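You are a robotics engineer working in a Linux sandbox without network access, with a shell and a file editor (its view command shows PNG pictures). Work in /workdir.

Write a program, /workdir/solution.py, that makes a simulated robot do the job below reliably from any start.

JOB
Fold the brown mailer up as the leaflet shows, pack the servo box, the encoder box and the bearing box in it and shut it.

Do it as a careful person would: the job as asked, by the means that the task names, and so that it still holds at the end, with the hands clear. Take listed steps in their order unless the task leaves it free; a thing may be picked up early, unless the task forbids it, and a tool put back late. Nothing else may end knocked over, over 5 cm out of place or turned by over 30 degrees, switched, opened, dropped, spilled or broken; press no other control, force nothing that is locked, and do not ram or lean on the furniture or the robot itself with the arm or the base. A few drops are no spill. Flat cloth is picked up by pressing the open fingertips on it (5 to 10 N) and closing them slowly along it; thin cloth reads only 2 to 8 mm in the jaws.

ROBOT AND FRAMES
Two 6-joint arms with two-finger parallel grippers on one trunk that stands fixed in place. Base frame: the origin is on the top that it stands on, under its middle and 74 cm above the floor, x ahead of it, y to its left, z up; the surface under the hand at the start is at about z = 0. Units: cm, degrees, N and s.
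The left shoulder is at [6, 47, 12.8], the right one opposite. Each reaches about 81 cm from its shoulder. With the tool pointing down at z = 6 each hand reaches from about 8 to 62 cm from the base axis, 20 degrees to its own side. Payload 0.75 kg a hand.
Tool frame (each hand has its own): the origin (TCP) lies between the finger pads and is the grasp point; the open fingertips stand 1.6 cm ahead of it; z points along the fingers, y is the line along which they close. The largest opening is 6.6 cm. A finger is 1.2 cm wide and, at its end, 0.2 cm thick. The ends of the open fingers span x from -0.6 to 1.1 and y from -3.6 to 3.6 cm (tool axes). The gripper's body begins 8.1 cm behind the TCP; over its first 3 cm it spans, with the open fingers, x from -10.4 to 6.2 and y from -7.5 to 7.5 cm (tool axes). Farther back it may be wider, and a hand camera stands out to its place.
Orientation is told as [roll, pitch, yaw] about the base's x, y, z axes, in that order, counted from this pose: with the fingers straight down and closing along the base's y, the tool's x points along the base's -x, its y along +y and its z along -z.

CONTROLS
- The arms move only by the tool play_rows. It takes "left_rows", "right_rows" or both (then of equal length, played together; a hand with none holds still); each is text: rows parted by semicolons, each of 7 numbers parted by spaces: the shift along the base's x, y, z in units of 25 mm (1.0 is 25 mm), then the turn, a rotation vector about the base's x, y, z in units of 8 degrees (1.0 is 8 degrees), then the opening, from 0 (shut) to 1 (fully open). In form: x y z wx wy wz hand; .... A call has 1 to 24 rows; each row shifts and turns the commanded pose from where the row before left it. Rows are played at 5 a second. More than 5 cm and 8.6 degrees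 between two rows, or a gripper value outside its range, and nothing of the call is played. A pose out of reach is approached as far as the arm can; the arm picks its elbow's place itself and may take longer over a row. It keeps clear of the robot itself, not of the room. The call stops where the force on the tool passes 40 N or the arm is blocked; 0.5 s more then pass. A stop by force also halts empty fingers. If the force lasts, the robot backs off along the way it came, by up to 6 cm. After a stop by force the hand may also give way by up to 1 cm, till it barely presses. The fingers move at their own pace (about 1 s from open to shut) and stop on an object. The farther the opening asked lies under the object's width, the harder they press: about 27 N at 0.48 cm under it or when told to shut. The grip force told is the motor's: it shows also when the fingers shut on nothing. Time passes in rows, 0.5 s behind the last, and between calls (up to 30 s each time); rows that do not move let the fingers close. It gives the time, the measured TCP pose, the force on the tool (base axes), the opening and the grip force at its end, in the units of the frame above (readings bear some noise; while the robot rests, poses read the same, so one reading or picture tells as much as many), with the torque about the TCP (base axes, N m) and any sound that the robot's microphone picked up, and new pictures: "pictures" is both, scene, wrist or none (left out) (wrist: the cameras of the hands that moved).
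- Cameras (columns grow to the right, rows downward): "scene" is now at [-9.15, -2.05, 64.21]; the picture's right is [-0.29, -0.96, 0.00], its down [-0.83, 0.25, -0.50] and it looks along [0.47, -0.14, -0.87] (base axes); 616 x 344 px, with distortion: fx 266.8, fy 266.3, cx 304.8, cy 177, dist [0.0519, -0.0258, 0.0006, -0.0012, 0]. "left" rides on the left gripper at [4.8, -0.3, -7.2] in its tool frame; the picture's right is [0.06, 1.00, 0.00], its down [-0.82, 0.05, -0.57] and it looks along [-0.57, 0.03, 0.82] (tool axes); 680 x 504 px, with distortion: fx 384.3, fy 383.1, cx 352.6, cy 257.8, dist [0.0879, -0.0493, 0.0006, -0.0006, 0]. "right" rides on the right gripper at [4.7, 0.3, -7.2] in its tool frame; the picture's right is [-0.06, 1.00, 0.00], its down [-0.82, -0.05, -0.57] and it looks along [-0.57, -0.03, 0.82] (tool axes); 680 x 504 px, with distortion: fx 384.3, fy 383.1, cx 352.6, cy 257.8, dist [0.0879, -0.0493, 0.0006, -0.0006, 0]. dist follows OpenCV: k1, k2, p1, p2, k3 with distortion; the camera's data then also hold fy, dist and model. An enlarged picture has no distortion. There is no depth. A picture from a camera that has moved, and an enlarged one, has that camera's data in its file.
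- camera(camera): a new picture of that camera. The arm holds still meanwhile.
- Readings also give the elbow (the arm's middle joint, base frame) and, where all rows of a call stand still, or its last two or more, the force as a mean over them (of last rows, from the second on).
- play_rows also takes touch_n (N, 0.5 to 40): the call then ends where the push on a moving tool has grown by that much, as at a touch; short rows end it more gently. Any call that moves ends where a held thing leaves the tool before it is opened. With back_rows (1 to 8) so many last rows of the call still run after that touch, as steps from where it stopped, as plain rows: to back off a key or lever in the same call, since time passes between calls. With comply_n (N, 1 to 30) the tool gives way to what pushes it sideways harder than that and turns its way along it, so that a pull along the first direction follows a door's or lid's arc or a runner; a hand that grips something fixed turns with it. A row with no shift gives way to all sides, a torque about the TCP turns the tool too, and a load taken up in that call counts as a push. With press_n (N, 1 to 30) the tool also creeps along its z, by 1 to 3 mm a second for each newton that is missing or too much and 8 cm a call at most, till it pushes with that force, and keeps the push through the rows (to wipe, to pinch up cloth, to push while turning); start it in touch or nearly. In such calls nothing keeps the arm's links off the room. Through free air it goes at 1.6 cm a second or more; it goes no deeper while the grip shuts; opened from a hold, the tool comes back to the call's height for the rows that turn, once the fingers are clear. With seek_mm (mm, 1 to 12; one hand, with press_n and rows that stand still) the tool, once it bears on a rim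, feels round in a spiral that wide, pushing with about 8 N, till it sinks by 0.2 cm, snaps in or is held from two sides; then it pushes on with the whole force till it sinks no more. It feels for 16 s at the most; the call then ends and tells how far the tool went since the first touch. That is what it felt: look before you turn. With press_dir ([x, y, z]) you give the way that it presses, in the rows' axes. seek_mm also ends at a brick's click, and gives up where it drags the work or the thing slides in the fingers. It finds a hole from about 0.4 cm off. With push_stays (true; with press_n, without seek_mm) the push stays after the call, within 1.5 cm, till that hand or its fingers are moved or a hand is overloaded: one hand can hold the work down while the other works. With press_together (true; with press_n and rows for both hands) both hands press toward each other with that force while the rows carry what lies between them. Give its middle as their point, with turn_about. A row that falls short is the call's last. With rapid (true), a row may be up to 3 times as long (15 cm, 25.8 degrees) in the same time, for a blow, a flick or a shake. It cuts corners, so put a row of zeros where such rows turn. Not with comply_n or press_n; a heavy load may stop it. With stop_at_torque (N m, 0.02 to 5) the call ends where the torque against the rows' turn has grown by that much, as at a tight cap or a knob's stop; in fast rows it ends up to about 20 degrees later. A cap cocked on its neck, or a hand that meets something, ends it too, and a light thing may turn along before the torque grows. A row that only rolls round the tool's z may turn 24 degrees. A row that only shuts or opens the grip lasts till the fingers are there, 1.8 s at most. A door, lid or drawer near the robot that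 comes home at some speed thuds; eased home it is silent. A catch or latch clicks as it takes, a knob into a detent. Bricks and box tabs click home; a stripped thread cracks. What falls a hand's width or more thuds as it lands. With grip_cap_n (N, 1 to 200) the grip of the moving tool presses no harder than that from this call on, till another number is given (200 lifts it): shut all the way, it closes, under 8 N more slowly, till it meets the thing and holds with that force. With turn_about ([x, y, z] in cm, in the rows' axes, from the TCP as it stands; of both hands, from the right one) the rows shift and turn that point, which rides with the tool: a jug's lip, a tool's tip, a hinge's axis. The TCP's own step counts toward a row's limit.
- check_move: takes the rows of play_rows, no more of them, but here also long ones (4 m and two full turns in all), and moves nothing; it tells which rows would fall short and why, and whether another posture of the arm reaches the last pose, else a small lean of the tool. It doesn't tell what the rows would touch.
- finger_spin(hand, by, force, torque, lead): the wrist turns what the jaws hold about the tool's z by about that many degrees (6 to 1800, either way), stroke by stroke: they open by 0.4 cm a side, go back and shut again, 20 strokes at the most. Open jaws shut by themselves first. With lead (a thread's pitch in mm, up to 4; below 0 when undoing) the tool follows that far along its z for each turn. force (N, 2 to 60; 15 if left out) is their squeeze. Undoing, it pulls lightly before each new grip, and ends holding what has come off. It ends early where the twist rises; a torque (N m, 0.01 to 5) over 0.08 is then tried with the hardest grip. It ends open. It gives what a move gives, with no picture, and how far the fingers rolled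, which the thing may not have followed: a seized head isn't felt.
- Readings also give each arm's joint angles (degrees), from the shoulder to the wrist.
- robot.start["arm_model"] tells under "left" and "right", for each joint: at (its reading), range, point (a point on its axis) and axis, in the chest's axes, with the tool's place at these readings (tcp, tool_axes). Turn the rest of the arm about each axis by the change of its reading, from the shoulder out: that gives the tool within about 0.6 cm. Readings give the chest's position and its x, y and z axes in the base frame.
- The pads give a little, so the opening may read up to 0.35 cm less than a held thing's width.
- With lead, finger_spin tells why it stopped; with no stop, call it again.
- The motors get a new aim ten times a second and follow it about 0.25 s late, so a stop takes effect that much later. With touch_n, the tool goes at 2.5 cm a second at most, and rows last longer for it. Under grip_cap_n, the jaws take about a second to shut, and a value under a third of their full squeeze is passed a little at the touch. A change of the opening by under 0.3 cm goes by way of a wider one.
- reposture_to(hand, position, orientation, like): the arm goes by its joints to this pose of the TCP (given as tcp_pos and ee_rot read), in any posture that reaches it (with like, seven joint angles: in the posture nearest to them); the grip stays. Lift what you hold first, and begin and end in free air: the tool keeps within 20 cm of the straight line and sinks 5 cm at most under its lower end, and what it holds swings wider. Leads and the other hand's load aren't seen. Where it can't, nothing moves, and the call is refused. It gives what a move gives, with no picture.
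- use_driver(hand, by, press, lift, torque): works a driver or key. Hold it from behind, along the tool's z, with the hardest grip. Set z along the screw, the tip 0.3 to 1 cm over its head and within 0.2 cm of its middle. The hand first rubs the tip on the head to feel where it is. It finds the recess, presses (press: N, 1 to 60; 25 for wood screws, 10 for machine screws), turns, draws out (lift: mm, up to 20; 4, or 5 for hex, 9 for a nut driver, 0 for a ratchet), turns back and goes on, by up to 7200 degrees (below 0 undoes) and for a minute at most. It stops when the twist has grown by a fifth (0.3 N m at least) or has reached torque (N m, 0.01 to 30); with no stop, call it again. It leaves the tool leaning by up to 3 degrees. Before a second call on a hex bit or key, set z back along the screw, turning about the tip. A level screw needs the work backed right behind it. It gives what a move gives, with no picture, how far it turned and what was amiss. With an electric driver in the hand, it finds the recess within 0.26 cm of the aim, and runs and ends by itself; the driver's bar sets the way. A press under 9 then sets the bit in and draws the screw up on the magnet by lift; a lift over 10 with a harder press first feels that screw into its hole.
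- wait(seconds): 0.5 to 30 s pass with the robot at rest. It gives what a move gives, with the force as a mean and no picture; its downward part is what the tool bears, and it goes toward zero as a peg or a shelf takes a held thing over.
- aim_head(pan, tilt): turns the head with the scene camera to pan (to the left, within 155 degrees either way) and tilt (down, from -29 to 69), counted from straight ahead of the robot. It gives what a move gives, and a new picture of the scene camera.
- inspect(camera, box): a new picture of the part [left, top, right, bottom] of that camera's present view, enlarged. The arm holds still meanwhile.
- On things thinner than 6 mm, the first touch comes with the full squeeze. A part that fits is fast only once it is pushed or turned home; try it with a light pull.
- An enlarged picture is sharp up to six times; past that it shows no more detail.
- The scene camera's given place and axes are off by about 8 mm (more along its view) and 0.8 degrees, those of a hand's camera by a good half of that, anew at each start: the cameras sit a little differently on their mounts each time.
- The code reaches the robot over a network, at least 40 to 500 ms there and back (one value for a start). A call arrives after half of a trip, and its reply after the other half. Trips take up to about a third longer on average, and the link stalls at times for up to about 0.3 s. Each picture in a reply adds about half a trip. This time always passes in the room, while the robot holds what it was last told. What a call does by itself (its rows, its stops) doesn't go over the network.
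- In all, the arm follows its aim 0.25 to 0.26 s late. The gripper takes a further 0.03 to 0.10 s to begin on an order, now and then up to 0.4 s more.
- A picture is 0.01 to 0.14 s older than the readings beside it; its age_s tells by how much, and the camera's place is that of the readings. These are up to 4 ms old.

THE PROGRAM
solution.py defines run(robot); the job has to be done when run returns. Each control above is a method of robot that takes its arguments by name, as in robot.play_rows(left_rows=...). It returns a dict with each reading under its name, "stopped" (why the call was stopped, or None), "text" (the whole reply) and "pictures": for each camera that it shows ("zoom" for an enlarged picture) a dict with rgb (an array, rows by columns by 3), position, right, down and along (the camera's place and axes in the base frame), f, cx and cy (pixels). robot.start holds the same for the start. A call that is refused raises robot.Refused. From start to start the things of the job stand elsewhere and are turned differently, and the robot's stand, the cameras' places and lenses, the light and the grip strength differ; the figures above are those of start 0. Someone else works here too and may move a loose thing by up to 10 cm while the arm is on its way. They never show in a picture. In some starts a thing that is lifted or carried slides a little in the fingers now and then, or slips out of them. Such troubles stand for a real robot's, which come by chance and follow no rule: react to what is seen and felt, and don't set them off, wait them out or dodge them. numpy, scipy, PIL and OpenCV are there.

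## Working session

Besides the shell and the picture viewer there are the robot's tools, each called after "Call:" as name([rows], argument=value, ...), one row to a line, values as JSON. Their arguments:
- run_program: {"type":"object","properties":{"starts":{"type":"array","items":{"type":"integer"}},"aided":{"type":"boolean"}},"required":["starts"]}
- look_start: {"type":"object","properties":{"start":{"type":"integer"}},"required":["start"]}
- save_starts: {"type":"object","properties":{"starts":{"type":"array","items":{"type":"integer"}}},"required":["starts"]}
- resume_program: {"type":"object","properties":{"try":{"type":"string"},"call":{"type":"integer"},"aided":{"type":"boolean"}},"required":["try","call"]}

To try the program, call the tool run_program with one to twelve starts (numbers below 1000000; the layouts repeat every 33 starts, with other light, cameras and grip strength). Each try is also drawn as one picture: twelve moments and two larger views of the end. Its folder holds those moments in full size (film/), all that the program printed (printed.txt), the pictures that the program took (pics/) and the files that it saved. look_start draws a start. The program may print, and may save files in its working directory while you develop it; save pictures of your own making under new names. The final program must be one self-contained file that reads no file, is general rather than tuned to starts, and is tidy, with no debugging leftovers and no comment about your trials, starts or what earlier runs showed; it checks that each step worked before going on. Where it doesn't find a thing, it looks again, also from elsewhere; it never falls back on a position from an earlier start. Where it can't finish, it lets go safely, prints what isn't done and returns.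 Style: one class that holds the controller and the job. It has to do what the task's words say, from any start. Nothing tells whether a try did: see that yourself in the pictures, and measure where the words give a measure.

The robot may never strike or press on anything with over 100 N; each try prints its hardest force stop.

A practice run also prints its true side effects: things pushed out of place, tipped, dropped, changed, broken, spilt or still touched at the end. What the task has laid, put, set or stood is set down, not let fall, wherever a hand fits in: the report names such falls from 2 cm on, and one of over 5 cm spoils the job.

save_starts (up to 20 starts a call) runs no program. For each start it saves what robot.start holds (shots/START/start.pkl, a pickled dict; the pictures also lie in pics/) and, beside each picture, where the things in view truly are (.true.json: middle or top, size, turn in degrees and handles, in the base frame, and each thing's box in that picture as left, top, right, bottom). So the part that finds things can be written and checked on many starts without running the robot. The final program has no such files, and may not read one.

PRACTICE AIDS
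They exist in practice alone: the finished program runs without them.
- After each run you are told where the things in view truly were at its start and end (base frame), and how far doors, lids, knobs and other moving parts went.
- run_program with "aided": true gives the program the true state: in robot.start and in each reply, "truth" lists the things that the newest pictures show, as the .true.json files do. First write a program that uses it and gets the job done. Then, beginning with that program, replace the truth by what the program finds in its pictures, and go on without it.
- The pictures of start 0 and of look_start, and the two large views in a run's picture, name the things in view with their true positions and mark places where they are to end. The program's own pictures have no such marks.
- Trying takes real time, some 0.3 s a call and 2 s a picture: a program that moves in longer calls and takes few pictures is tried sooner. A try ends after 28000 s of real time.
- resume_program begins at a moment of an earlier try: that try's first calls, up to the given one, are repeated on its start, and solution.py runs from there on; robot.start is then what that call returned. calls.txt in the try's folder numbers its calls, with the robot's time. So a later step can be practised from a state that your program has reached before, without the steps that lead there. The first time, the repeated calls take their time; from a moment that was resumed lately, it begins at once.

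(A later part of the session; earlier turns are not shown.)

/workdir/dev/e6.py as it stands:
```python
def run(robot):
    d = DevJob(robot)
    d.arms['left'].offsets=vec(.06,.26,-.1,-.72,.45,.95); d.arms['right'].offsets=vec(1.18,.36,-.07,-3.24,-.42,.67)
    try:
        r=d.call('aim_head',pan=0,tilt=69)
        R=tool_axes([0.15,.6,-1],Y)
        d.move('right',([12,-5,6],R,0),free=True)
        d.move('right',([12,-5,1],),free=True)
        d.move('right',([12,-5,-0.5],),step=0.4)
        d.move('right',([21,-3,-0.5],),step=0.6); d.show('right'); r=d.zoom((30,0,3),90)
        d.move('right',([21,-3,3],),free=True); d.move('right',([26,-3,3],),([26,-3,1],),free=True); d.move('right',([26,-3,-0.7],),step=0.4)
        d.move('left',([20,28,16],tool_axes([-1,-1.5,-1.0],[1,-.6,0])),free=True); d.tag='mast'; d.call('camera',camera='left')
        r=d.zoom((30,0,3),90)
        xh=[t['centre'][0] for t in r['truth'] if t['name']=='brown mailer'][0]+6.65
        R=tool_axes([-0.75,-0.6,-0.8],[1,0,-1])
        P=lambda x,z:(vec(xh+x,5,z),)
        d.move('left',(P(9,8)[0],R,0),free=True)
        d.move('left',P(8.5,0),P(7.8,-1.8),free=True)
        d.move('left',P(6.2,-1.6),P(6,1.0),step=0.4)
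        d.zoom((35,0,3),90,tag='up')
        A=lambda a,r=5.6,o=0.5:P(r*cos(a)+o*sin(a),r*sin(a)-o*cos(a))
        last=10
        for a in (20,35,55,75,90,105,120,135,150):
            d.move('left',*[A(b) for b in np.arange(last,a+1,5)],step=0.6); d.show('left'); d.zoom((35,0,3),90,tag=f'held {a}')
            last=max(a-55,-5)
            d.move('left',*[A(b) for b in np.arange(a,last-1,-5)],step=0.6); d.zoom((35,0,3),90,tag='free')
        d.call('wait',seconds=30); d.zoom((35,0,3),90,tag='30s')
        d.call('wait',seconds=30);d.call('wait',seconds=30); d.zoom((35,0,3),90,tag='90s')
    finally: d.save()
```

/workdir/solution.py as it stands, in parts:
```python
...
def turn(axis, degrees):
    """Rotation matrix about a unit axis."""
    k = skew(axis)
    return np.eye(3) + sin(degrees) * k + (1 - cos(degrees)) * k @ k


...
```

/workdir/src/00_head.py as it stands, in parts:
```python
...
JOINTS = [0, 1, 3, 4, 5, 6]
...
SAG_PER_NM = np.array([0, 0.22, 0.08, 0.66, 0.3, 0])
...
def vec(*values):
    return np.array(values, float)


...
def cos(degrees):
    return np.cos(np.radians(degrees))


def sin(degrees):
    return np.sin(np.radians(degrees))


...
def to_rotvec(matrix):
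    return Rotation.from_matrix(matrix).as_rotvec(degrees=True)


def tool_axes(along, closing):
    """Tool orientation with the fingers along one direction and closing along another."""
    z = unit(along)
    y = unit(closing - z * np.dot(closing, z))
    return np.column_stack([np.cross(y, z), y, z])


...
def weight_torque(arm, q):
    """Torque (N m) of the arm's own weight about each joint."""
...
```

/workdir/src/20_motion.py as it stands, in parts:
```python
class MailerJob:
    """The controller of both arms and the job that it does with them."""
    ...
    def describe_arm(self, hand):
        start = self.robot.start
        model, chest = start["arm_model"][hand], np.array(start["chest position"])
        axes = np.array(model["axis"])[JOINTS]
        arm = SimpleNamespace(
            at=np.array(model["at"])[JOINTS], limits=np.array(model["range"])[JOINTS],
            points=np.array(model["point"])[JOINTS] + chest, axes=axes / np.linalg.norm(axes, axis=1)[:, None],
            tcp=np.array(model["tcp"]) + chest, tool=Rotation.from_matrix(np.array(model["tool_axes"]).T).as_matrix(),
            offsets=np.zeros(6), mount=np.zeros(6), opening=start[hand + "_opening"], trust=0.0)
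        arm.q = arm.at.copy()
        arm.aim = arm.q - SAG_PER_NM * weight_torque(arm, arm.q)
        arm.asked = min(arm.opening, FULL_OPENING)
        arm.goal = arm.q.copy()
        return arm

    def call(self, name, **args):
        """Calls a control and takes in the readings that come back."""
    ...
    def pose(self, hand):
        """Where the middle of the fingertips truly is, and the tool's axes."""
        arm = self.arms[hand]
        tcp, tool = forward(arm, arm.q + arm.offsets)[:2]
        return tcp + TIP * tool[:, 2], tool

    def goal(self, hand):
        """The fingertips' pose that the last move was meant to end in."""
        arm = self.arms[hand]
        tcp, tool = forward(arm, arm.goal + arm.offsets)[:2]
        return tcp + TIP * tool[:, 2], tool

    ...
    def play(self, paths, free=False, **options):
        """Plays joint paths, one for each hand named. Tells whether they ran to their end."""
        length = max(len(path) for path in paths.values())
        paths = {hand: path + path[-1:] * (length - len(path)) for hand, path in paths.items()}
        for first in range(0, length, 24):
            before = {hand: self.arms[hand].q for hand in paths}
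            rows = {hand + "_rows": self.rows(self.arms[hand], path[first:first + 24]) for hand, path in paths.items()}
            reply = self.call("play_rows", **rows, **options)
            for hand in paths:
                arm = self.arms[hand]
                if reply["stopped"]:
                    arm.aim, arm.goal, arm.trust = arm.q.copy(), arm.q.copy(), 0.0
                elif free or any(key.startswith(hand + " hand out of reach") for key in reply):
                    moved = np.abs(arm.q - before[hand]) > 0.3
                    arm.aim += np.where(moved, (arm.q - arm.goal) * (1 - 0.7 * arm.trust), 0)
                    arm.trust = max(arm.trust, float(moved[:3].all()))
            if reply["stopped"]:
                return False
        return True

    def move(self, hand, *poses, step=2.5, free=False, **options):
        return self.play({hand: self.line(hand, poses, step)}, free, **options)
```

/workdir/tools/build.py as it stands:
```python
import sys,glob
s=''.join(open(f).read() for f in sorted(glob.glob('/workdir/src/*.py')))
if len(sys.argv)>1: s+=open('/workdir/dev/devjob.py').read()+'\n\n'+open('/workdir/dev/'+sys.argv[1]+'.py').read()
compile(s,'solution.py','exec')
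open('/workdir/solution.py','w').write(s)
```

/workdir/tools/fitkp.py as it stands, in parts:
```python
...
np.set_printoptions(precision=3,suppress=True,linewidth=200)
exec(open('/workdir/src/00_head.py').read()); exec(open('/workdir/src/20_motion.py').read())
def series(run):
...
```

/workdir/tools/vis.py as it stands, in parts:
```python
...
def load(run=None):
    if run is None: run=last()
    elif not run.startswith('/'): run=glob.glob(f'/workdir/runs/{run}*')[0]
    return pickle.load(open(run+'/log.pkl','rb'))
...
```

```bash
cd /workdir; cat > /tmp/a.py <<'E'
import pickle,numpy as np
np.set_printoptions(precision=2,suppress=True,linewidth=200)
D=pickle.load(open('/tmp/D.pkl','rb'))
for key in (('018_start1','left'),('012_start1','left')):
  for d in [d for d in D if (d['run'],d['h'])==key][:16]:
    print(d['k'],d['seg'],'tau',d['tau'],'e',d['aim']-d['q'],'g',d['g'][1:3], d['q'][[1,2,4]].round())
E
python3 /tmp/a.py; cat tools/fitarm.py | head -50
```

```text
0 0 tau [ 0.13 -0.04  0.    0.01  0.01 -0.02] e [-0.03 -0.02  0.01  0.03  0.03 -0.05] g [7.26 3.76] [ 23.  58. 101.]
10 0 tau [-0.25 -1.05 -1.96  1.31 -0.24  0.02] e [ 0.52  0.65  1.47  0.25 -2.4  -1.26] g [2.72 3.22] [-16. 136.  83.]
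11 0 tau [-0.2  -0.88 -1.39  1.25 -0.1   0.1 ] e [ 0.34  0.59  1.58  0.41 -2.28 -1.64] g [2.93 2.96] [-11. 136.  92.]
14 0 tau [3.55 0.84 2.3  0.1  4.18 0.01] e [ 0.44  0.14 -0.86 -0.93 -0.45 -0.65] g [9.82 3.68] [ 66.  20. 107.]
15 0 tau [-6.43 -0.7  -5.48  0.06 -7.64  0.02] e [ 0.59 -2.52 -0.04 -1.07 -1.09 -0.44] g [9.77 3.61] [67. 36. 95.]
16 1 tau [ 4.18  3.    4.96 -0.72  5.   -0.04] e [0. 0. 0. 0. 0. 0.] g [9.76 3.61] [66. 36. 95.]
18 1 tau [-5.17 -0.38 -5.6   0.31 -6.69 -0.05] e [ 0.38 -1.92  0.89  0.22  0.27  0.33] g [9.35 3.6 ] [55. 50. 91.]
20 1 tau [-1.73 -4.11 -3.57  1.1  -1.3   0.05] e [ 0.13  1.29  0.02 -0.08 -0.07  0.21] g [9.39 3.54] [57. 51. 89.]
22 1 tau [-4.94 -0.5  -5.65  0.43 -6.36 -0.02] e [ 0.25 -2.21  1.71  0.6  -0.48  0.01] g [9.27 3.61] [53. 51. 91.]
24 1 tau [-1.56 -3.81 -3.35  1.03 -1.29  0.07] e [ 0.1   1.    0.6   0.02 -0.39  0.01] g [9.41 3.54] [57. 50. 90.]
26 1 tau [-4.43  0.09 -5.31  0.52 -5.77  0.03] e [ 0.22 -2.26  1.77  0.43 -0.56 -0.46] g [9.07 3.61] [49. 56. 90.]
28 1 tau [-0.5  -2.94 -2.39  1.15 -0.73  0.02] e [-0.02  1.22  0.06 -0.04 -0.05  0.31] g [9.4  3.55] [57. 50. 90.]
30 1 tau [-4.82  0.25 -5.41  0.53 -5.46  0.03] e [ 0.25 -1.84  1.21  0.28 -0.46 -0.31] g [8.79 3.58] [45. 62. 88.]
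32 1 tau [ 4.61  1.62  5.65 -0.68  5.72  0.01] e [-0.16  0.38  0.53 -0.07 -0.39 -0.57] g [9.38 3.59] [56. 49. 91.]
34 1 tau [-4.45  1.06 -4.61  0.27 -4.84  0.01] e [ 0.28 -1.47  0.93  0.5  -0.13 -0.21] g [8.56 3.55] [41. 67. 86.]
36 1 tau [ 4.25  1.46  5.65 -0.77  5.65  0.05] e [-0.17  1.11 -0.65 -0.21  0.13 -0.05] g [9.23 3.59] [52. 53. 91.]
0 0 tau [ 0.13 -0.04  0.    0.01  0.01 -0.02] e [-0.03 -0.02  0.01  0.03  0.03 -0.05] g [7.26 3.76] [ 23.  58. 101.]
5 0 tau [-0.62 -0.07 -4.79 -0.14 -2.76 -0.04] e [ 0.26  0.49  0.12  0.57 -1.19 -0.75] g [3.77 3.17] [ -6. 132.  45.]
6 0 tau [-0.21 -2.01 -2.41 -0.11 -0.39 -0.08] e [ 0.09  2.64 -0.57  0.48 -0.57 -0.64] g [3.9  2.97] [ -3. 134.  39.]
7 0 tau [-0.32 -0.64  1.42 -0.09  1.28  0.06] e [-0.04  2.29 -0.79  0.45 -0.66 -0.71] g [4.03 2.87] [ -1. 134.  38.]
8 0 tau [-0.36  0.06  4.19 -0.2   2.54  0.1 ] e [-0.22  2.52 -1.37  1.01 -0.46 -1.3 ] g [4.09 2.84] [  0. 134.  37.]
9 0 tau [-1.3  -0.4   8.1  -0.91  5.05  0.04] e [ 0.31  2.77 -1.89  0.95 -1.05 -0.64] g [4.19 2.84] [  1. 133.  38.]
10 0 tau [-1.05  2.72  3.1  -0.71  0.79 -0.04] e [ 0.32  0.11 -1.68  0.74 -0.75 -0.35] g [4.21 2.86] [  1. 132.  39.]
12 0 tau [-1.65  4.24  5.76 -0.97  1.47  0.01] e [ 0.38  0.37 -2.05  0.73 -0.25 -0.43] g [4.14 2.95] [ -0. 132.  40.]
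14 0 tau [ 0.26 -0.28 -4.59  0.32 -2.88 -0.01] e [-0.09  0.38 -0.16  0.33 -0.22 -0.59] g [3.64 3.19] [ -7. 133.  45.]
15 0 tau [-0.56 -2.11 -2.47 -0.24 -0.41 -0.09] e [ 0.01  2.45 -0.54  0.61 -0.39 -0.93] g [3.86 2.97] [ -3. 134.  40.]
16 0 tau [-0.09 -1.27 -0.07 -0.18  0.25 -0.09] e [-0.04  2.38 -0.7   0.58 -0.47 -0.62] g [3.98 2.88] [ -1. 134.  38.]
17 0 tau [-0.17 -1.52 -0.64 -0.1   0.34 -0.04] e [ 0.02  2.49 -0.98  0.49 -0.13 -0.82] g [4.06 2.85] [ -0. 134.  36.]
18 0 tau [-1.55 -0.63  8.45 -1.    5.29  0.14] e [ 0.56  2.63 -1.79  0.75 -1.15 -0.45] g [4.23 2.84] [  1. 132.  38.]
19 0 tau [-1.78  4.6   6.17 -0.94  1.6   0.07] e [ 0.52 -0.05 -1.89  0.69 -0.32 -0.36] g [4.23 2.85] [  1. 132.  39.]
21 0 tau [-1.81  4.95  7.3  -1.06  2.12  0.03] e [ 0.48 -0.26 -1.71  0.81 -0.58 -0.49] g [4.21 2.94] [  0. 131.  41.]
23 0 tau [-0.32 -0.37 -4.53  0.59 -2.15 -0.04] e [-0.36  0.97  0.21  1.93 -0.77 -2.4 ] g [2.62 3.19] [-16. 145.  32.]
import sys; sys.path.insert(0,'/workdir/tools')
from vis import *
from kin import *
from scipy.optimize import least_squares
def grav(K,q):
    p,R,J,P=K.fk(q,True); A=J[3:].T; g=np.array([0,0,-1.]); T=np.zeros(6)
    for c,m,n in ((P[2],0.8,2),(P[4],0.6,3),(p-12*R[:,2],0.7,6)):
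        T[:n]+=m*np.einsum('ij,ij->i',np.cross(c-P[:n],g),A[:n])*0.0981
    return T
def prep(run,h,a,b):
    L=pickle.load(open(f'/workdir/runs/{run}/log.pkl','rb'))
    K=Kin(L[0]['arm_model'][h],np.array([0,0,12.8])); d=Dev.__new__(Dev)
    prev=L[a-1]['cmd'][h]; q=q6(L[a-1],h); out=[]
    for l in L[a:b]:
        if l['tag'] not in('big','small'): continue
        seg=[]
        for p,R,g in d.line(prev,l['cmd'][h],3 if l['tag']=='big' else 1):
            q,e=K.ik(p,R,q); J=K.fk(q,True)[2]; seg.append((q.copy(),np.linalg.inv(J),grav(K,q),R@L[0]['cmd'][h][1].T))
        prev=l['cmd'][h]
        qm,_=K.ik(np.array(l[h+'_tcp_pos']),rpy(*l[h+'_ee_rot']),q6(l,h))
        out.append((seg,qm,K.fk(qm,True)[2]))
    return out
def sim(x,data):
    w,c,mu,off=x[:6],x[6:12],x[12:18],x[18:24]; res=[];cart=[];q=None
    for seg,qm,J in data:
        for qc,Ji,T,dR in seg:
            aim=qc+np.degrees(Ji@np.r_[off[:3],dR@np.radians(off[3:])])+c*T; ww=w+mu*np.abs(T)
            q=aim.copy() if q is None else np.clip(q,aim-ww,aim+ww)
        res.append(q-qm); cart.append(J@np.radians(q-qm)); q=qm.copy()
    return np.array(res),np.array(cart)
if __name__=='__main__':
  for run,h,a,b in (('010_start1','right',117,None),('010_start17','right',117,None),('010_start1','left',4,19),('010_start17','left',4,19)):
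    data=prep(run,h,a,b)
    x0=np.r_[[.6,1,.6,1.5,1.5,1.5],np.zeros(18)]
    f=least_squares(lambda x:np.r_[sim(x,data)[0].ravel(),0.05*(x-x0)],x0,loss='soft_l1',f_scale=0.2)
    r,c=sim(f.x,data);x=f.x
    print(run,h,'\n w',x[:6],'\n c',x[6:12].round(3),'\n mu',x[12:18].round(3),'\n off',x[18:],'\n res',r.std(0),'cart',c[:,:3].std(0))
  print(np.mean([s[0][-1][2] for s in data],0))
```

```bash
cd /workdir; python3 - <<'E'
s=open('src/20_motion.py').read()
s=s.replace("""                    arm.aim, arm.goal, arm.trust = arm.q.copy(), arm.q.copy(), 0.0
""","""                    arm.aim = arm.q - SAG_PER_NM * weight_torque(arm, arm.q)
                    arm.goal, arm.trust = arm.q.copy(), 0.0
""")
open('src/20_motion.py','w').write(s)
s=open('dev/e6.py').read()
s=s.replace("""        d.move('left',([20,28,16],tool_axes([-1,-1.5,-1.0],[1,-.6,0])),free=True); d.tag='mast'; d.call('camera',camera='left')
""","")
s=s.replace("R=tool_axes([-0.75,-0.6,-0.8],[1,0,-1])","R=tool_axes([-0.45,-0.75,-0.65],[1,0,-0.7])")
s=s.replace("d.move('left',P(8.5,0),P(7.8,-1.8),free=True)","d.move('left',P(9,0),P(8.5,-2.8),free=True)")
s=s.replace("d.move('left',P(6.2,-1.6),P(6,1.0),step=0.4)","d.move('left',P(6.0,-2.5),P(5.2,0.5),step=0.4)")
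s=s.replace("r=5.6,o=0.5","r=5.0,o=0.5")
open('dev/e6.py','w').write(s)
E
python3 tools/build.py e6
```

```text
(no output)
```

Call:
run_program(starts=[1], aided=true)

```text
start 1: the program ran to its end; ended at 174 s after 55 calls; force stops 0; side effects: spares is still touched; spares front is still touched; picture: runs/019_start1/film.png
truly, at the start (base frame, cm): brown mailer middle [19.6, -4.1, 0.2], turned 90.0 degrees; servo box middle [28.1, -50.8, 0.9], turned 49.0 degrees; brown mailer inside top [19.2, -4.2, 0.3], turned 90.0 degrees; encoder box middle [31.8, 18.3, 0.8], turned 112.0 degrees; bearing box middle [1.8, 20.1, 0.8], turned 39.0 degrees; brown mailer right front ear middle [29.6, 9.4, 0.2], turned to -0.0 degrees (shut 90.0, open 0.0); brown mailer right outer wall middle [19.4, 10.4, 0.2], turned to -0.0 degrees (shut 90.0, open 0.0); brown mailer front wall middle [29.8, -4.1, 0.2], turned to 0.0 degrees (shut 90.0, open 0.0); brown mailer right wall top middle [19.4, 14.3, 0.2], turned to 0.0 degrees (shut 90.0, open 0.0); brown mailer left front ear middle [29.8, -17.6, 0.2], turned to -0.0 degrees (shut 90.0, open 0.0); brown mailer right inner wall middle [19.4, 18.3, 0.2], turned to 0.0 degrees (shut 90.0, open 0.0); brown mailer left inner wall middle [19.7, -26.6, 0.2], turned to 0.0 degrees (shut 90.0, open 0.0); brown mailer left wall top middle [19.7, -22.6, 0.2], turned to 0.0 degrees (shut 90.0, open 0.0); brown mailer left outer wall middle [19.7, -18.6, 0.2], turned to 0.0 degrees (shut 90.0, open 0.0); brown mailer right back ear middle [9.3, 9.3, 0.2], turned to 0.0 degrees (shut 90.0, open 0.0); brown mailer back wall middle [9.2, -4.2, 0.2], turned to -0.0 degrees (shut 90.0, open 0.0)
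truly, at the end (base frame, cm): brown mailer middle [27.8, -0.4, 0.2], turned 96.0 degrees; servo box middle [28.1, -50.8, 0.9], turned 49.0 degrees; brown mailer inside top [27.4, -0.4, 0.3], turned 96.0 degrees; encoder box middle [36.0, 20.7, 0.8], turned 96.0 degrees; bearing box middle [1.8, 20.1, 0.8], turned 39.0 degrees; brown mailer front wall middle [35.0, 0.4, 3.7], turned to 79.4 degrees (shut 90.0, open 0.0); brown mailer back wall middle [17.5, -1.5, 0.2], turned to 0.0 degrees (shut 90.0, open 0.0); brown mailer right front ear middle [33.6, 13.8, 3.6], turned to -0.4 degrees (shut 90.0, open 0.0); brown mailer left outer wall middle [29.3, -14.8, 0.2], turned to 0.0 degrees (shut 90.0, open 0.0); brown mailer left back ear middle [19.0, -14.9, 0.2], turned to 0.2 degrees (shut 90.0, open 0.0); brown mailer right outer wall middle [26.3, 14.0, 0.2], turned to 0.0 degrees (shut 90.0, open 0.0); brown mailer left front ear middle [36.4, -13.1, 3.6], turned to -0.4 degrees (shut 90.0, open 0.0); brown mailer left wall top middle [29.7, -18.8, 0.2], turned to -0.0 degrees (shut 90.0, open 0.0); brown mailer right wall top middle [25.8, 18.0, 0.2], turned to 0.0 degrees (shut 90.0, open 0.0); brown mailer right back ear middle [16.2, 12.0, 0.2], turned to 0.2 degrees (shut 90.0, open 0.0); brown mailer lid middle [7.4, -2.5, 0.2], turned to -0.0 degrees (shut 90.0, open 0.0)
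truly, parts that move: brown mailer right front ear turns from 90 (shut) to 0 (open) degrees: -0 at the start, -0.4 to 4.1 on the way, -0.4 at the end; brown mailer right outer wall turns from 90 (shut) to 0 (open) degrees: -0 at the start, -0 to 0.2 on the way, 0 at the end; brown mailer front wall turns from 90 (shut) to 0 (open) degrees: 0 at the start, 0 to 134.2 on the way, 79.4 at the end; brown mailer right wall top turns from 90 (shut) to 0 (open) degrees: 0 at the start, 0 to 0 on the way, 0 at the end; brown mailer left front ear turns from 90 (shut) to 0 (open) degrees: -0 at the start, -0.4 to -0 on the way, -0.4 at the end; brown mailer right inner wall turns from 90 (shut) to 0 (open) degrees: 0 at the start, 0 to 0 on the way, -0 at the end; brown mailer left inner wall turns from 90 (shut) to 0 (open) degrees: 0 at the start, 0 to 0 on the way, -0 at the end; brown mailer left wall top turns from 90 (shut) to 0 (open) degrees: 0 at the start, 0 to 0 on the way, -0 at the end
 r goal [21.  -3.  -0.5] err [-0.34  0.67  1.11] rot 1.7 F [-8. -8. 13.] op 0.0
  #6   ([28.0, -1.2, 0.2], 92.0, 0)
  #10   ([28.3, -0.9, 0.2], 92.0, 0)
  #14 up front=21 ([27.9, -0.6, 0.2], 94.0, 0)
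 l goal [39.82  5.    1.24] err [ 0.92  0.64 -0.19] rot 1.1 F [ 24.  -9. -10.] op 0.01
  #16 held 20 front=27 ([27.8, -0.6, 0.2], 95.0, 0)
  #18 free front=12 ([27.8, -0.6, 0.2], 95.0, 0)
 l goal [39.33  5.    2.46] err [ 0.62  0.44 -0.09] rot 1.0 F [ 22. -10.  -8.] op 0.01
  #20 held 35 front=37 ([27.7, -0.5, 0.2], 95.0, 0)
  #22 free front=12 ([27.7, -0.5, 0.2], 95.0, 0)
 l goal [38.23  5.    3.81] err [ 0.63  0.13 -0.08] rot 1.0 F [ 23. -11.  -8.] op 0.01
  #24 held 55 front=50 ([27.7, -0.5, 0.2], 95.0, 0)
  #26 free front=14 Rfrontear=1 ([27.7, -0.5, 0.2], 95.0, 0)
 l goal [36.73  5.    4.7 ] err [ 0.61 -0.06  0.1 ] rot 0.8 F [ 22. -12.  -7.] op 0.01
  #28 held 75 front=63 Rfrontear=1 ([27.7, -0.5, 0.2], 96.0, 0)
  #30 free front=32 Rfrontear=4 ([27.7, -0.4, 0.2], 96.0, 0)
 l goal [35.45  5.    5.  ] err [ 0.52 -0.1   0.37] rot 1.1 F [ 21. -12.  -5.] op 0.01
  #32 held 90 front=75 Rfrontear=1 ([27.7, -0.4, 0.2], 96.0, 0)
  #34 free front=41 Rfrontear=1 ([27.7, -0.4, 0.2], 96.0, 0)
 l goal [34.14  5.    4.96] err [ 0.67 -0.09  0.54] rot 1.4 F [ 19. -11.  -4.] op 0.01
  #36 held 105 front=84 Rfrontear=1 ([27.7, -0.4, 0.2], 96.0, 0)
  #38 free front=50 Rfrontear=1 ([27.7, -0.4, 0.2], 96.0, 0)
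 l goal [32.88  5.    4.58] err [ 0.8  -0.09  0.66] rot 1.7 F [20. -9. -1.] op 0.01
  #40 held 120 front=97 Rfrontear=1 ([27.7, -0.4, 0.2], 96.0, 0)
  #42 free front=60 Rfrontear=1 ([27.7, -0.4, 0.2], 96.0, 0)
 l goal [31.77  5.    3.89] err [ 0.98 -0.1   0.63] rot 1.7 F [ 20. -10.  -4.] op 0.01
  #44 held 135 front=111 Rfrontear=1 ([27.7, -0.4, 0.2], 96.0, 0)
  #46 free front=71 Rfrontear=1 ([27.7, -0.4, 0.2], 96.0, 0)
 l goal [30.87  5.    2.93] err [ 0.53 -0.23  0.57] rot 1.1 F [ 6.  1. 10.] op 0.01
  #48 held 150 front=134 ([27.7, -0.4, 0.2], 96.0, 0)
  #50 free front=81 ([27.7, -0.4, 0.2], 96.0, 0)
  #52 30s front=79 ([27.7, -0.4, 0.2], 96.0, 0)
  #55 90s front=79 ([27.8, -0.4, 0.2], 96.0, 0)
```

```bash
cd /workdir; cat > dev/devjob.py <<'E'


import pickle, os, copy, glob
np.set_printoptions(precision=2, suppress=True, linewidth=200)
class DevJob(MailerJob):
    tag = ''
    def __init__(self, robot, resume=None):
        if resume:
            old = pickle.load(open(glob.glob(f'/workdir/runs/{resume[0]}*')[0] + '/log.pkl', 'rb'))[:resume[1] + 1]
            last = [l for l in old if 'scene' in (l.get('pictures') or {})][-1]
            self.log = [l if l is last or l is old[0] else dict(l, pictures={}) for l in old]
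            if 'state' in old[-1]: self.__dict__.update(copy.deepcopy(old[-1]['state']))
            else:
                self.log0 = old[0]; MailerJob.__init__(self, SimpleNamespace(start=old[0]))
                l = [l for l in old if 'left_tcp_pos' in l][-1]
                for h, a in self.arms.items():
                    a.q = np.array(l[h + '_joint angles'])[JOINTS]; a.goal = a.q.copy(); a.aim = a.q - SAG_PER_NM * weight_torque(a, a.q); a.asked = a.opening = max(0, min(6.6, l[h + '_opening']))
            self.robot = robot
        else:
            self.log = [dict(robot.start, tag='start', call='start')]
            super().__init__(robot)
    def snap(self):
        st = {k: v for k, v in self.__dict__.items() if k not in ('robot', 'log', 'log0', 'reply')}
        st['reply'] = {k: v for k, v in self.reply.items() if k not in ('pictures', 'text')}
        self.log[-1]['state'] = copy.deepcopy(st)
    def call(self, name, **args):
        r = super().call(name, **args)
        self.log.append(dict(r, tag=self.tag, call=name, args=args, q={h: a.q + a.offsets for h, a in self.arms.items()}, goal={h: a.goal + a.offsets for h, a in self.arms.items()}))
        if r.get('stopped'): print('STOP', len(self.log) - 1, r['stopped'][:95])
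        for k in r:
            if 'sound' in k or 'hear' in k: print('  SOUND', len(self.log) - 1, k, r[k])
        self.snap()
        return r
    def play(self, *a, **k):
        ok = super().play(*a, **k); self.snap(); return ok
    def save(self): pickle.dump(self.log, open('log.pkl', 'wb'))
    def show(self, h, tag=''):
        p, R = self.pose(h); g, G = self.goal(h)
        print(tag, h[0], 'goal', g, 'err', p - g, 'rot', round(float(np.linalg.norm(to_rotvec(R @ G.T))), 1), 'F', np.round(self.reply[h + '_force']), 'op', self.arms[h].opening)
    def zoom(self, P, half=70, tag=''):
        c = [l['pictures']['scene'] for l in self.log if 'scene' in (l.get('pictures') or {})][-1]
        d = np.asarray(P, float) - c['position']; u = c['cx'] + c['f'] * (d @ c['right']) / (d @ c['along']); v = c['cy'] + c['f'] * (d @ c['down']) / (d @ c['along'])
        hw, hh = half, half * 344 / 616; u = min(max(u, hw), 616 - hw); v = min(max(v, hh), 344 - hh)
        self.tag = tag
        r = self.call('inspect', camera='scene', box=[int(u - hw), int(v - hh), int(u + hw), int(v + hh)]); self.tag = ''
        self.tell(r, tag); return r
    def tell(self, r, tag=''):
        A = {t['name'][13:].replace('right ', 'R').replace('left ', 'L').replace(' wall', '').replace(' ', ''): round(t['now']) for t in r.get('truth', []) if 'now' in t}
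        M = [(t['centre'], t['yaw'], t['tilt']) for t in r.get('truth', []) if t['name'] == 'brown mailer']
        print('  #%d' % (len(self.log) - 1), tag, ' '.join(f'{k}={v}' for k, v in A.items() if v), *M)
E
cat > dev/e7.py <<'E'
def run(robot):
    d = DevJob(robot,('019',36))
    d.arms['left'].offsets=vec(.06,.26,-.1,-.72,.45,.95); d.arms['right'].offsets=vec(1.18,.36,-.07,-3.24,-.42,.67)
    try:
        xh=34.95
        R=tool_axes([-0.45,-0.75,-0.65],[1,0,-0.7])
        P=lambda x,z:(vec(xh+x,5,z),R)
        A=lambda a,r=5.0,o=0.5:P(r*cos(a)+o*sin(a),r*sin(a)-o*cos(a))
        last=105
        for a,hold in ((105,0),(105,30),(135,0),(150,0),(165,0),(165,30)):
            d.move('left',*[A(b) for b in np.arange(last,a+1,5)],step=0.6)
            if hold: d.call('wait',seconds=hold)
            d.show('left'); d.zoom((35,0,3),90,tag=f'held {a} {hold}')
            last=0
            d.move('left',*[A(b) for b in np.arange(a,last-1,-10)],A(-10),step=0.9); d.zoom((35,0,3),90,tag='free')
        d.call('wait',seconds=30); d.zoom((35,0,3),90,tag='30s')
        d.call('wait',seconds=30);d.call('wait',seconds=30); d.zoom((35,0,3),90,tag='90s')
    finally: d.save()
E
python3 tools/build.py e7
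```

```text
(no output)
```

Call:
resume_program(try="019_start1", call=36, aided=true)

```text
start 1: the program ran to its end; ended at 273 s after 35 calls; force stops 0; side effects: spares is still touched; picture: runs/020_start1/film.png
truly, at the start (base frame, cm): brown mailer middle [19.6, -4.1, 0.2], turned 90.0 degrees; servo box middle [28.1, -50.8, 0.9], turned 49.0 degrees; brown mailer inside top [19.2, -4.2, 0.3], turned 90.0 degrees; encoder box middle [31.8, 18.3, 0.8], turned 112.0 degrees; bearing box middle [1.8, 20.1, 0.8], turned 39.0 degrees; brown mailer right front ear middle [29.6, 9.4, 0.2], turned to -0.0 degrees (shut 90.0, open 0.0); brown mailer right outer wall middle [19.4, 10.4, 0.2], turned to -0.0 degrees (shut 90.0, open 0.0); brown mailer front wall middle [29.8, -4.1, 0.2], turned to 0.0 degrees (shut 90.0, open 0.0); brown mailer right wall top middle [19.4, 14.3, 0.2], turned to 0.0 degrees (shut 90.0, open 0.0); brown mailer left front ear middle [29.8, -17.6, 0.2], turned to -0.0 degrees (shut 90.0, open 0.0); brown mailer right inner wall middle [19.4, 18.3, 0.2], turned to 0.0 degrees (shut 90.0, open 0.0); brown mailer left inner wall middle [19.7, -26.6, 0.2], turned to 0.0 degrees (shut 90.0, open 0.0); brown mailer left wall top middle [19.7, -22.6, 0.2], turned to 0.0 degrees (shut 90.0, open 0.0); brown mailer left outer wall middle [19.7, -18.6, 0.2], turned to 0.0 degrees (shut 90.0, open 0.0); brown mailer right back ear middle [9.3, 9.3, 0.2], turned to 0.0 degrees (shut 90.0, open 0.0); brown mailer back wall middle [9.2, -4.2, 0.2], turned to -0.0 degrees (shut 90.0, open 0.0)
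truly, at the end (base frame, cm): brown mailer middle [27.8, -0.4, 0.2], turned 96.0 degrees; servo box middle [28.1, -50.8, 0.9], turned 49.0 degrees; brown mailer inside top [27.4, -0.4, 0.3], turned 96.0 degrees; encoder box middle [36.0, 20.7, 0.8], turned 96.0 degrees; bearing box middle [1.8, 20.1, 0.8], turned 39.0 degrees; brown mailer back wall middle [17.5, -1.5, 0.2], turned to 0.0 degrees (shut 90.0, open 0.0); brown mailer front wall middle [34.6, 0.3, 3.8], turned to 87.8 degrees (shut 90.0, open 0.0); brown mailer right front ear middle [33.8, 13.8, 3.6], turned to -13.4 degrees (shut 90.0, open 0.0); brown mailer left outer wall middle [29.3, -14.8, 0.2], turned to 0.0 degrees (shut 90.0, open 0.0); brown mailer left back ear middle [19.1, -14.9, 0.2], turned to 0.1 degrees (shut 90.0, open 0.0); brown mailer left front ear middle [36.7, -12.9, 3.6], turned to -13.4 degrees (shut 90.0, open 0.0); brown mailer right outer wall middle [26.3, 14.0, 0.2], turned to 0.0 degrees (shut 90.0, open 0.0); brown mailer left wall top middle [29.7, -18.8, 0.2], turned to -0.0 degrees (shut 90.0, open 0.0); brown mailer right back ear middle [16.3, 12.0, 0.2], turned to 0.1 degrees (shut 90.0, open 0.0); brown mailer lid middle [7.5, -2.5, 0.2], turned to -0.0 degrees (shut 90.0, open 0.0); brown mailer right wall top middle [25.9, 18.0, 0.2], turned to -0.0 degrees (shut 90.0, open 0.0)
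truly, parts that move: brown mailer right front ear turns from 90 (shut) to 0 (open) degrees: -0 at the start, -27.9 to 4.1 on the way, -13.4 at the end; brown mailer right outer wall turns from 90 (shut) to 0 (open) degrees: -0 at the start, -0 to 0.2 on the way, 0 at the end; brown mailer front wall turns from 90 (shut) to 0 (open) degrees: 0 at the start, 0 to 147.3 on the way, 87.8 at the end; brown mailer right wall top turns from 90 (shut) to 0 (open) degrees: 0 at the start, 0 to 0 on the way, -0 at the end; brown mailer left front ear turns from 90 (shut) to 0 (open) degrees: -0 at the start, -27.9 to -0 on the way, -13.4 at the end; brown mailer right inner wall turns from 90 (shut) to 0 (open) degrees: 0 at the start, 0 to 0 on the way, -0 at the end; brown mailer left inner wall turns from 90 (shut) to 0 (open) degrees: 0 at the start, 0 to 0 on the way, -0 at the end; brown mailer left wall top turns from 90 (shut) to 0 (open) degrees: 0 at the start, 0 to 0 on the way, -0 at the end
 l goal [34.14  5.    4.96] err [-0.02  0.14 -0.03] rot 0.5 F [13. -6.  1.] op 0.01
  #38 held 105 0 front=92 Rfrontear=1 ([27.7, -0.4, 0.2], 96.0, 0)
  #40 free front=45 Rfrontear=1 ([27.7, -0.4, 0.2], 96.0, 0)
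 l goal [34.14  5.    4.96] err [-0.24  0.03  1.06] rot 1.5 F [ 7. -1. -4.] op 0.01
  #43 held 105 30 front=93 Rfrontear=1 ([27.7, -0.4, 0.2], 96.0, 0)
  #45 free front=54 Rfrontear=1 ([27.7, -0.4, 0.2], 96.0, 0)
 l goal [31.77  5.    3.89] err [ 0.07 -0.07  1.04] rot 1.1 F [19. -9. -4.] op 0.01
  #48 held 135 0 front=119 Rfrontear=1 ([27.7, -0.4, 0.2], 96.0, 0)
  #50 free front=62 Rfrontear=1 ([27.7, -0.4, 0.2], 96.0, 0)
 l goal [30.87  5.    2.93] err [-0.03 -0.17  1.  ] rot 1.3 F [ 2.  2. 11.] op 0.01
  #53 held 150 0 front=136 Rfrontear=-2 Lfrontear=-2 ([27.7, -0.4, 0.2], 96.0, 0)
  #55 free front=70 Rfrontear=-1 Lfrontear=-1 ([27.7, -0.4, 0.2], 96.0, 0)
 l goal [30.25  5.    1.78] err [ 0.31 -0.33  1.83] rot 1.8 F [ 8.  3. 17.] op 0.01
  #58 held 165 0 front=141 Rfrontear=-11 Lfrontear=-11 ([27.7, -0.4, 0.2], 96.0, 0)
  #60 free front=77 Rfrontear=-2 Lfrontear=-2 ([27.7, -0.4, 0.2], 96.0, 0)
 l goal [30.25  5.    1.78] err [-0.07 -0.33  1.44] rot 1.5 F [ 2.  4. 15.] op 0.01
  #64 held 165 30 front=147 Rfrontear=-28 Lfrontear=-28 ([27.7, -0.4, 0.2], 96.0, 0)
  #66 free front=88 Rfrontear=-14 Lfrontear=-14 ([27.7, -0.4, 0.2], 96.0, 0)
  #68 30s front=88 Rfrontear=-14 Lfrontear=-14 ([27.8, -0.4, 0.2], 96.0, 0)
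  #71 90s front=88 Rfrontear=-13 Lfrontear=-13 ([27.8, -0.4, 0.2], 96.0, 0)
```

```bash
cd /workdir
cat dev/e5.py; cat runs/016_start1/solution.py | tail -32; cat runs/016_start1/printed.txt | head -30
```

```text
def run(robot):
    d = DevJob(robot)
    d.arms['left'].offsets=vec(.06,.26,-.1,-.72,.45,.95); d.arms['right'].offsets=vec(1.18,.36,-.07,-3.24,-.42,.67)
    try:
        r=d.call('aim_head',pan=0,tilt=69)
        R=tool_axes([0.15,.6,-1],Y)
        d.move('right',([14.5,-2,6],R,0),free=True)
        d.move('right',([14.5,-2,1],),free=True)
        d.move('right',([14.5,-2,-0.9],),step=0.4); r=d.zoom((26,0,3),90)
        xh=[t['centre'][0] for t in r['truth'] if t['name']=='brown mailer'][0]+6.65
        R=tool_axes([-sin(10),0,-cos(10)],X); off=R@vec(0,3.3,0)
        P=lambda x,z:(vec(xh+x,-1,z)-off,)
        d.move('left',(P(9,5)[0],R),free=True)
        d.move('left',P(8.2,1.5),free=True)
        d.move('left',P(7.9,0.7),step=0.3,free=True)
        d.move('left',P(7.7,-0.1),step=0.15); d.show('left'); d.move('left',P(7.6,-0.3),P(6.3,-0.3),P(5.5,-0.3),step=0.15); d.show('left')
        d.move('left',P(5.5,0.4),step=0.15); d.show('left'); d.zoom((30,0,0),50,tag='up0'); d.move('left',P(5.5,0.8),step=0.15); d.show('left'); d.zoom((30,0,0),50,tag='up1'); d.move('left',P(5.7,1.6),step=0.15)
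        r=d.zoom((26,0,3),90,tag='up'); d.show('left')
        if max(t.get('now',0) for t in r['truth'])<3: return
        d.move('left',P(6.0,2.8),P(5.0,3.8),step=0.3)
        d.zoom((26,0,3),90,tag='up')
        for x in (4.5,2.2,0.2,-1.3,-3,-4.5):
            z=min(4.5,np.sqrt(max(5.6**2-x*x,0))) if x<0 else 4.2
            d.move('left',P(x,z),step=0.5); d.zoom((26,0,3),90,tag=f'held {x}')
            d.move('left',P(max(x,-1),4.3),P(min(x+5,8),4.2),step=1); d.zoom((26,0,3),90,tag='free')
        d.call('wait',seconds=30); d.zoom((26,0,3),90,tag='30s')
        d.call('wait',seconds=30);d.call('wait',seconds=30); d.zoom((26,0,3),90,tag='90s')
    finally: d.save()
        M = [(t['centre'], t['yaw'], t['tilt']) for t in r.get('truth', []) if t['name'] == 'brown mailer']
        print('  #%d' % (len(self.log) - 1), tag, ' '.join(f'{k}={v}' for k, v in A.items() if v), *M)


def run(robot):
    d = DevJob(robot)
    d.arms['left'].offsets=vec(.06,.26,-.1,-.72,.45,.95); d.arms['right'].offsets=vec(1.18,.36,-.07,-3.24,-.42,.67)
    try:
        r=d.call('aim_head',pan=0,tilt=69)
        R=tool_axes([0.15,.6,-1],Y)
        d.move('right',([14.5,-2,6],R,0),free=True)
        d.move('right',([14.5,-2,1],),free=True)
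        d.move('right',([14.5,-2,-0.9],),step=0.4); r=d.zoom((26,0,3),90)
        xh=[t['centre'][0] for t in r['truth'] if t['name']=='brown mailer'][0]+6.65
        R=tool_axes([-sin(10),0,-cos(10)],X); off=R@vec(0,3.3,0)
        P=lambda x,z:(vec(xh+x,-1,z)-off,)
        d.move('left',(P(9,5)[0],R),free=True)
        d.move('left',P(8.2,1.5),free=True)
        d.move('left',P(7.9,0.7),step=0.3,free=True)
        d.move('left',P(7.7,-0.1),step=0.15); d.show('left'); d.move('left',P(7.6,-0.3),P(6.3,-0.3),step=0.15); d.show('left')
        d.move('left',P(6.3,0.6),P(6.2,1.6),step=0.15)
        r=d.zoom((26,0,3),90,tag='up'); d.show('left')
        if max(t.get('now',0) for t in r['truth'])<3: return
        d.move('left',P(6.0,2.8),P(5.0,3.8),step=0.3)
        d.zoom((26,0,3),90,tag='up')
        for x in (4.5,2.2,0.2,-1.3,-3,-4.5):
            z=min(4.5,np.sqrt(max(5.6**2-x*x,0))) if x<0 else 4.2
            d.move('left',P(x,z),step=0.5); d.zoom((26,0,3),90,tag=f'held {x}')
            d.move('left',P(max(x,-1),4.3),P(min(x+5,8),4.2),step=1); d.zoom((26,0,3),90,tag='free')
        d.call('wait',seconds=30); d.zoom((26,0,3),90,tag='30s')
        d.call('wait',seconds=30);d.call('wait',seconds=30); d.zoom((26,0,3),90,tag='90s')
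    finally: d.save()
  #5   ([19.9, -3.5, 0.2], 90.0, 0)
 l goal [31.   -1.    0.47] err [0.03 0.05 0.08] rot 0.5 F [ 6. -6. 12.] op 6.57
 l goal [29.6  -1.    0.27] err [ 0.81 -0.07  0.37] rot 1.3 F [ 21. -28.  -3.] op 6.62
  #12 up front=1 ([19.8, -3.4, 0.2], 91.0, 0)
 l goal [29.5  -1.    2.17] err [-0.03 -0.1   0.3 ] rot 0.5 F [ 6. -7. -6.] op 6.62
```

```bash
cd /workdir; cat >> dev/devjob.py <<'E'
    def locate(self, r=None):
        """mailer pose from the truth"""
        r = r or self.call('inspect', camera='scene', box=[108, 40, 508, 264])
        for t in r['truth']:
            if t['name'] == 'brown mailer':
                self.origin = vec(*t['centre'][:2], 0); self.frame = turn(Z, t['yaw'] - 90)
        return r
    def W(self, *p): return self.origin + self.frame @ vec(*p)
    def D(self, *p): return self.frame @ vec(*p)
def start1(d):
    d.arms['left'].offsets=vec(.06,.26,-.1,-.72,.45,.95); d.arms['right'].offsets=vec(1.18,.36,-.07,-3.24,-.42,.67)
E
cat > dev/e8.py <<'E'
def pry(d,h,x,yedge,radius,lean,mode,over=0.8,top=60):
    s=np.sign(yedge); inward=d.D(0,-s,0)
    along=inward*sin(lean)-Z*cos(lean)
    if mode=='narrow': R=tool_axes(along,d.D(-s,0,0)*-1); op=0
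    else: R=tool_axes(along,d.D(0,1,0)); op=6.6 if mode=='pad' else 0
    out=R[:,1]*np.sign(R[:,1]@-inward)
    if mode=='narrow':
        if R[2,0]>0: R=R@np.diag([-1.,-1,1])
        off=R[:,0]*0.6; lead=0.6*2*cos(lean)
    else: off=out*(3.5 if mode=='pad' else 0.2); lead=0.2 if mode=='pad' else 0.4
    P=lambda u,z:(d.W(x,yedge+s*u,z)-off,)
    print('PRY',h,x,yedge,lean,mode,over)
    d.move(h,(P(2.5,7)[0],R,op),free=True)
    d.move(h,P(2,2),free=True)
    d.move(h,P(lead+1.0,0.7),step=0.3,free=True)
    d.move(h,P(lead+0.6,-0.15),step=0.15); d.show(h)
    z0=(d.pose(h)[0]+d.pose(h)[1]@R.T@off)[2]; print('  z0',round(z0,2))
    d.move(h,P(lead-over,z0),step=0.2); d.show(h)
    A=lambda a:P(lead-radius+(radius-over)*cos(a),z0+(radius-over)*sin(a))
    d.move(h,*[A(a) for a in np.arange(3,top+1,3)],step=0.5); d.show(h)
    d.zoom(d.W(x,yedge,0),60,'held')
    p=A(top)[0]; d.move(h,(p-inward*3+Z*1,),(p-inward*8+Z*5,),free=True); d.zoom(d.W(x,yedge,0),60,'free'); d.locate()
def run(robot):
    d = DevJob(robot); start1(d)
    try:
        r=d.call('aim_head',pan=0,tilt=69); d.locate(r)
        R=tool_axes([0.1,-.8,-1],X*-1)
        if R[2,0]>0: R=R@np.diag([-1.,-1,1])
        d.move('left',(d.W(0,-3,8),R,6),free=True)
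        d.move('left',(d.W(0,-3,1.2),),free=True)
        d.move('left',(d.W(0,-3,-0.1),),step=0.4); d.show('left'); d.locate()
        pry(d,'right',0,-25.9,7.3,15,'pad')
        pry(d,'right',-9.75,-16.75,6.25,15,'pad')
        pry(d,'right',9.75,-16.75,6.25,45,'side')
    finally: d.save()
E
python3 tools/build.py e8; cat > tools/dry.py <<'E'
"""dry run of solution.py against a perfect kinematic robot (checks reach only)"""
import sys,pickle,glob,os,numpy as np
src=open('/workdir/solution.py').read(); G={}; exec(src,G)
L=pickle.load(open(glob.glob('/workdir/runs/'+(sys.argv[1] if len(sys.argv)>1 else '019')+'*')[0]+'/log.pkl','rb'))
k=int(sys.argv[2]) if len(sys.argv)>2 else 1
class R:
    start=L[0]
    class Refused(Exception): pass
    def __getattr__(s,n):
        return lambda **a:dict(stopped=None,text='',truth=L[k]['truth'],pictures={'scene':L[1]['pictures']['scene']})
J=G['MailerJob']; old=J.play; W={}
def play(self,paths,free=False,**o):
    for h,p in paths.items():
        a=self.arms[h]; qs=np.array([q for q,_ in p]); reach=max(np.linalg.norm(G['forward'](a,q)[2][4]-a.points[1]) for q in qs)
        jump=np.abs(np.diff(np.vstack([a.q,qs]),axis=0)).max()
        if reach>55 or np.abs(qs[:,4]).min()<15 or jump>15: print('  WARN',h,'reach %.0f q5min %.0f jump %.0f'%(reach,np.abs(qs[:,4]).min(),jump),qs[-1].round(),G['forward'](a,qs[-1])[0].round())
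        a.q=a.goal=p[-1][0]; a.asked=a.opening=p[-1][1]
    return True
J.play=play; G['DevJob'].show=lambda *a,**k:None; G['DevJob'].tell=lambda *a,**k:None; G['DevJob'].save=lambda s:None
G['run'](R())
E
python3 tools/dry.py
```

```text
  WARN left reach 43 q5min 14 jump 5 [ 74.  27. 102.  25.  14. -38.] [20. -6.  3.]
  WARN left reach 43 q5min 12 jump 1 [ 74.  28. 102.  29.  12. -41.] [20. -6.  1.]
PRY right 0 -25.9 15 pad 0.8
  z0 -0.15
PRY right -9.75 -16.75 15 pad 0.8
  z0 -0.15
PRY right 9.75 -16.75 45 side 0.8
  WARN right reach 27 q5min 43 jump 15 [ 19.  -5. 139.  66.  49. -26.] [ 30. -24.   9.]
  z0 -0.15
```

```bash
cd /workdir; sed -i 's/R=tool_axes(\[0.1,-.8,-1\],X\*-1)/R=tool_axes([0.1,-.5,-1],X*-1)/' dev/e8.py; python3 tools/build.py e8; python3 tools/dry.py
```

```text
  WARN left reach 55 q5min 42 jump 5 [ 75.  24.  86.   3.  42. -16.] [19. -7. 10.]
PRY right 0 -25.9 15 pad 0.8
  z0 -0.15
PRY right -9.75 -16.75 15 pad 0.8
  z0 -0.15
PRY right 9.75 -16.75 45 side 0.8
  WARN right reach 27 q5min 43 jump 15 [ 19.  -5. 139.  66.  49. -26.] [ 30. -24.   9.]
  z0 -0.15
```

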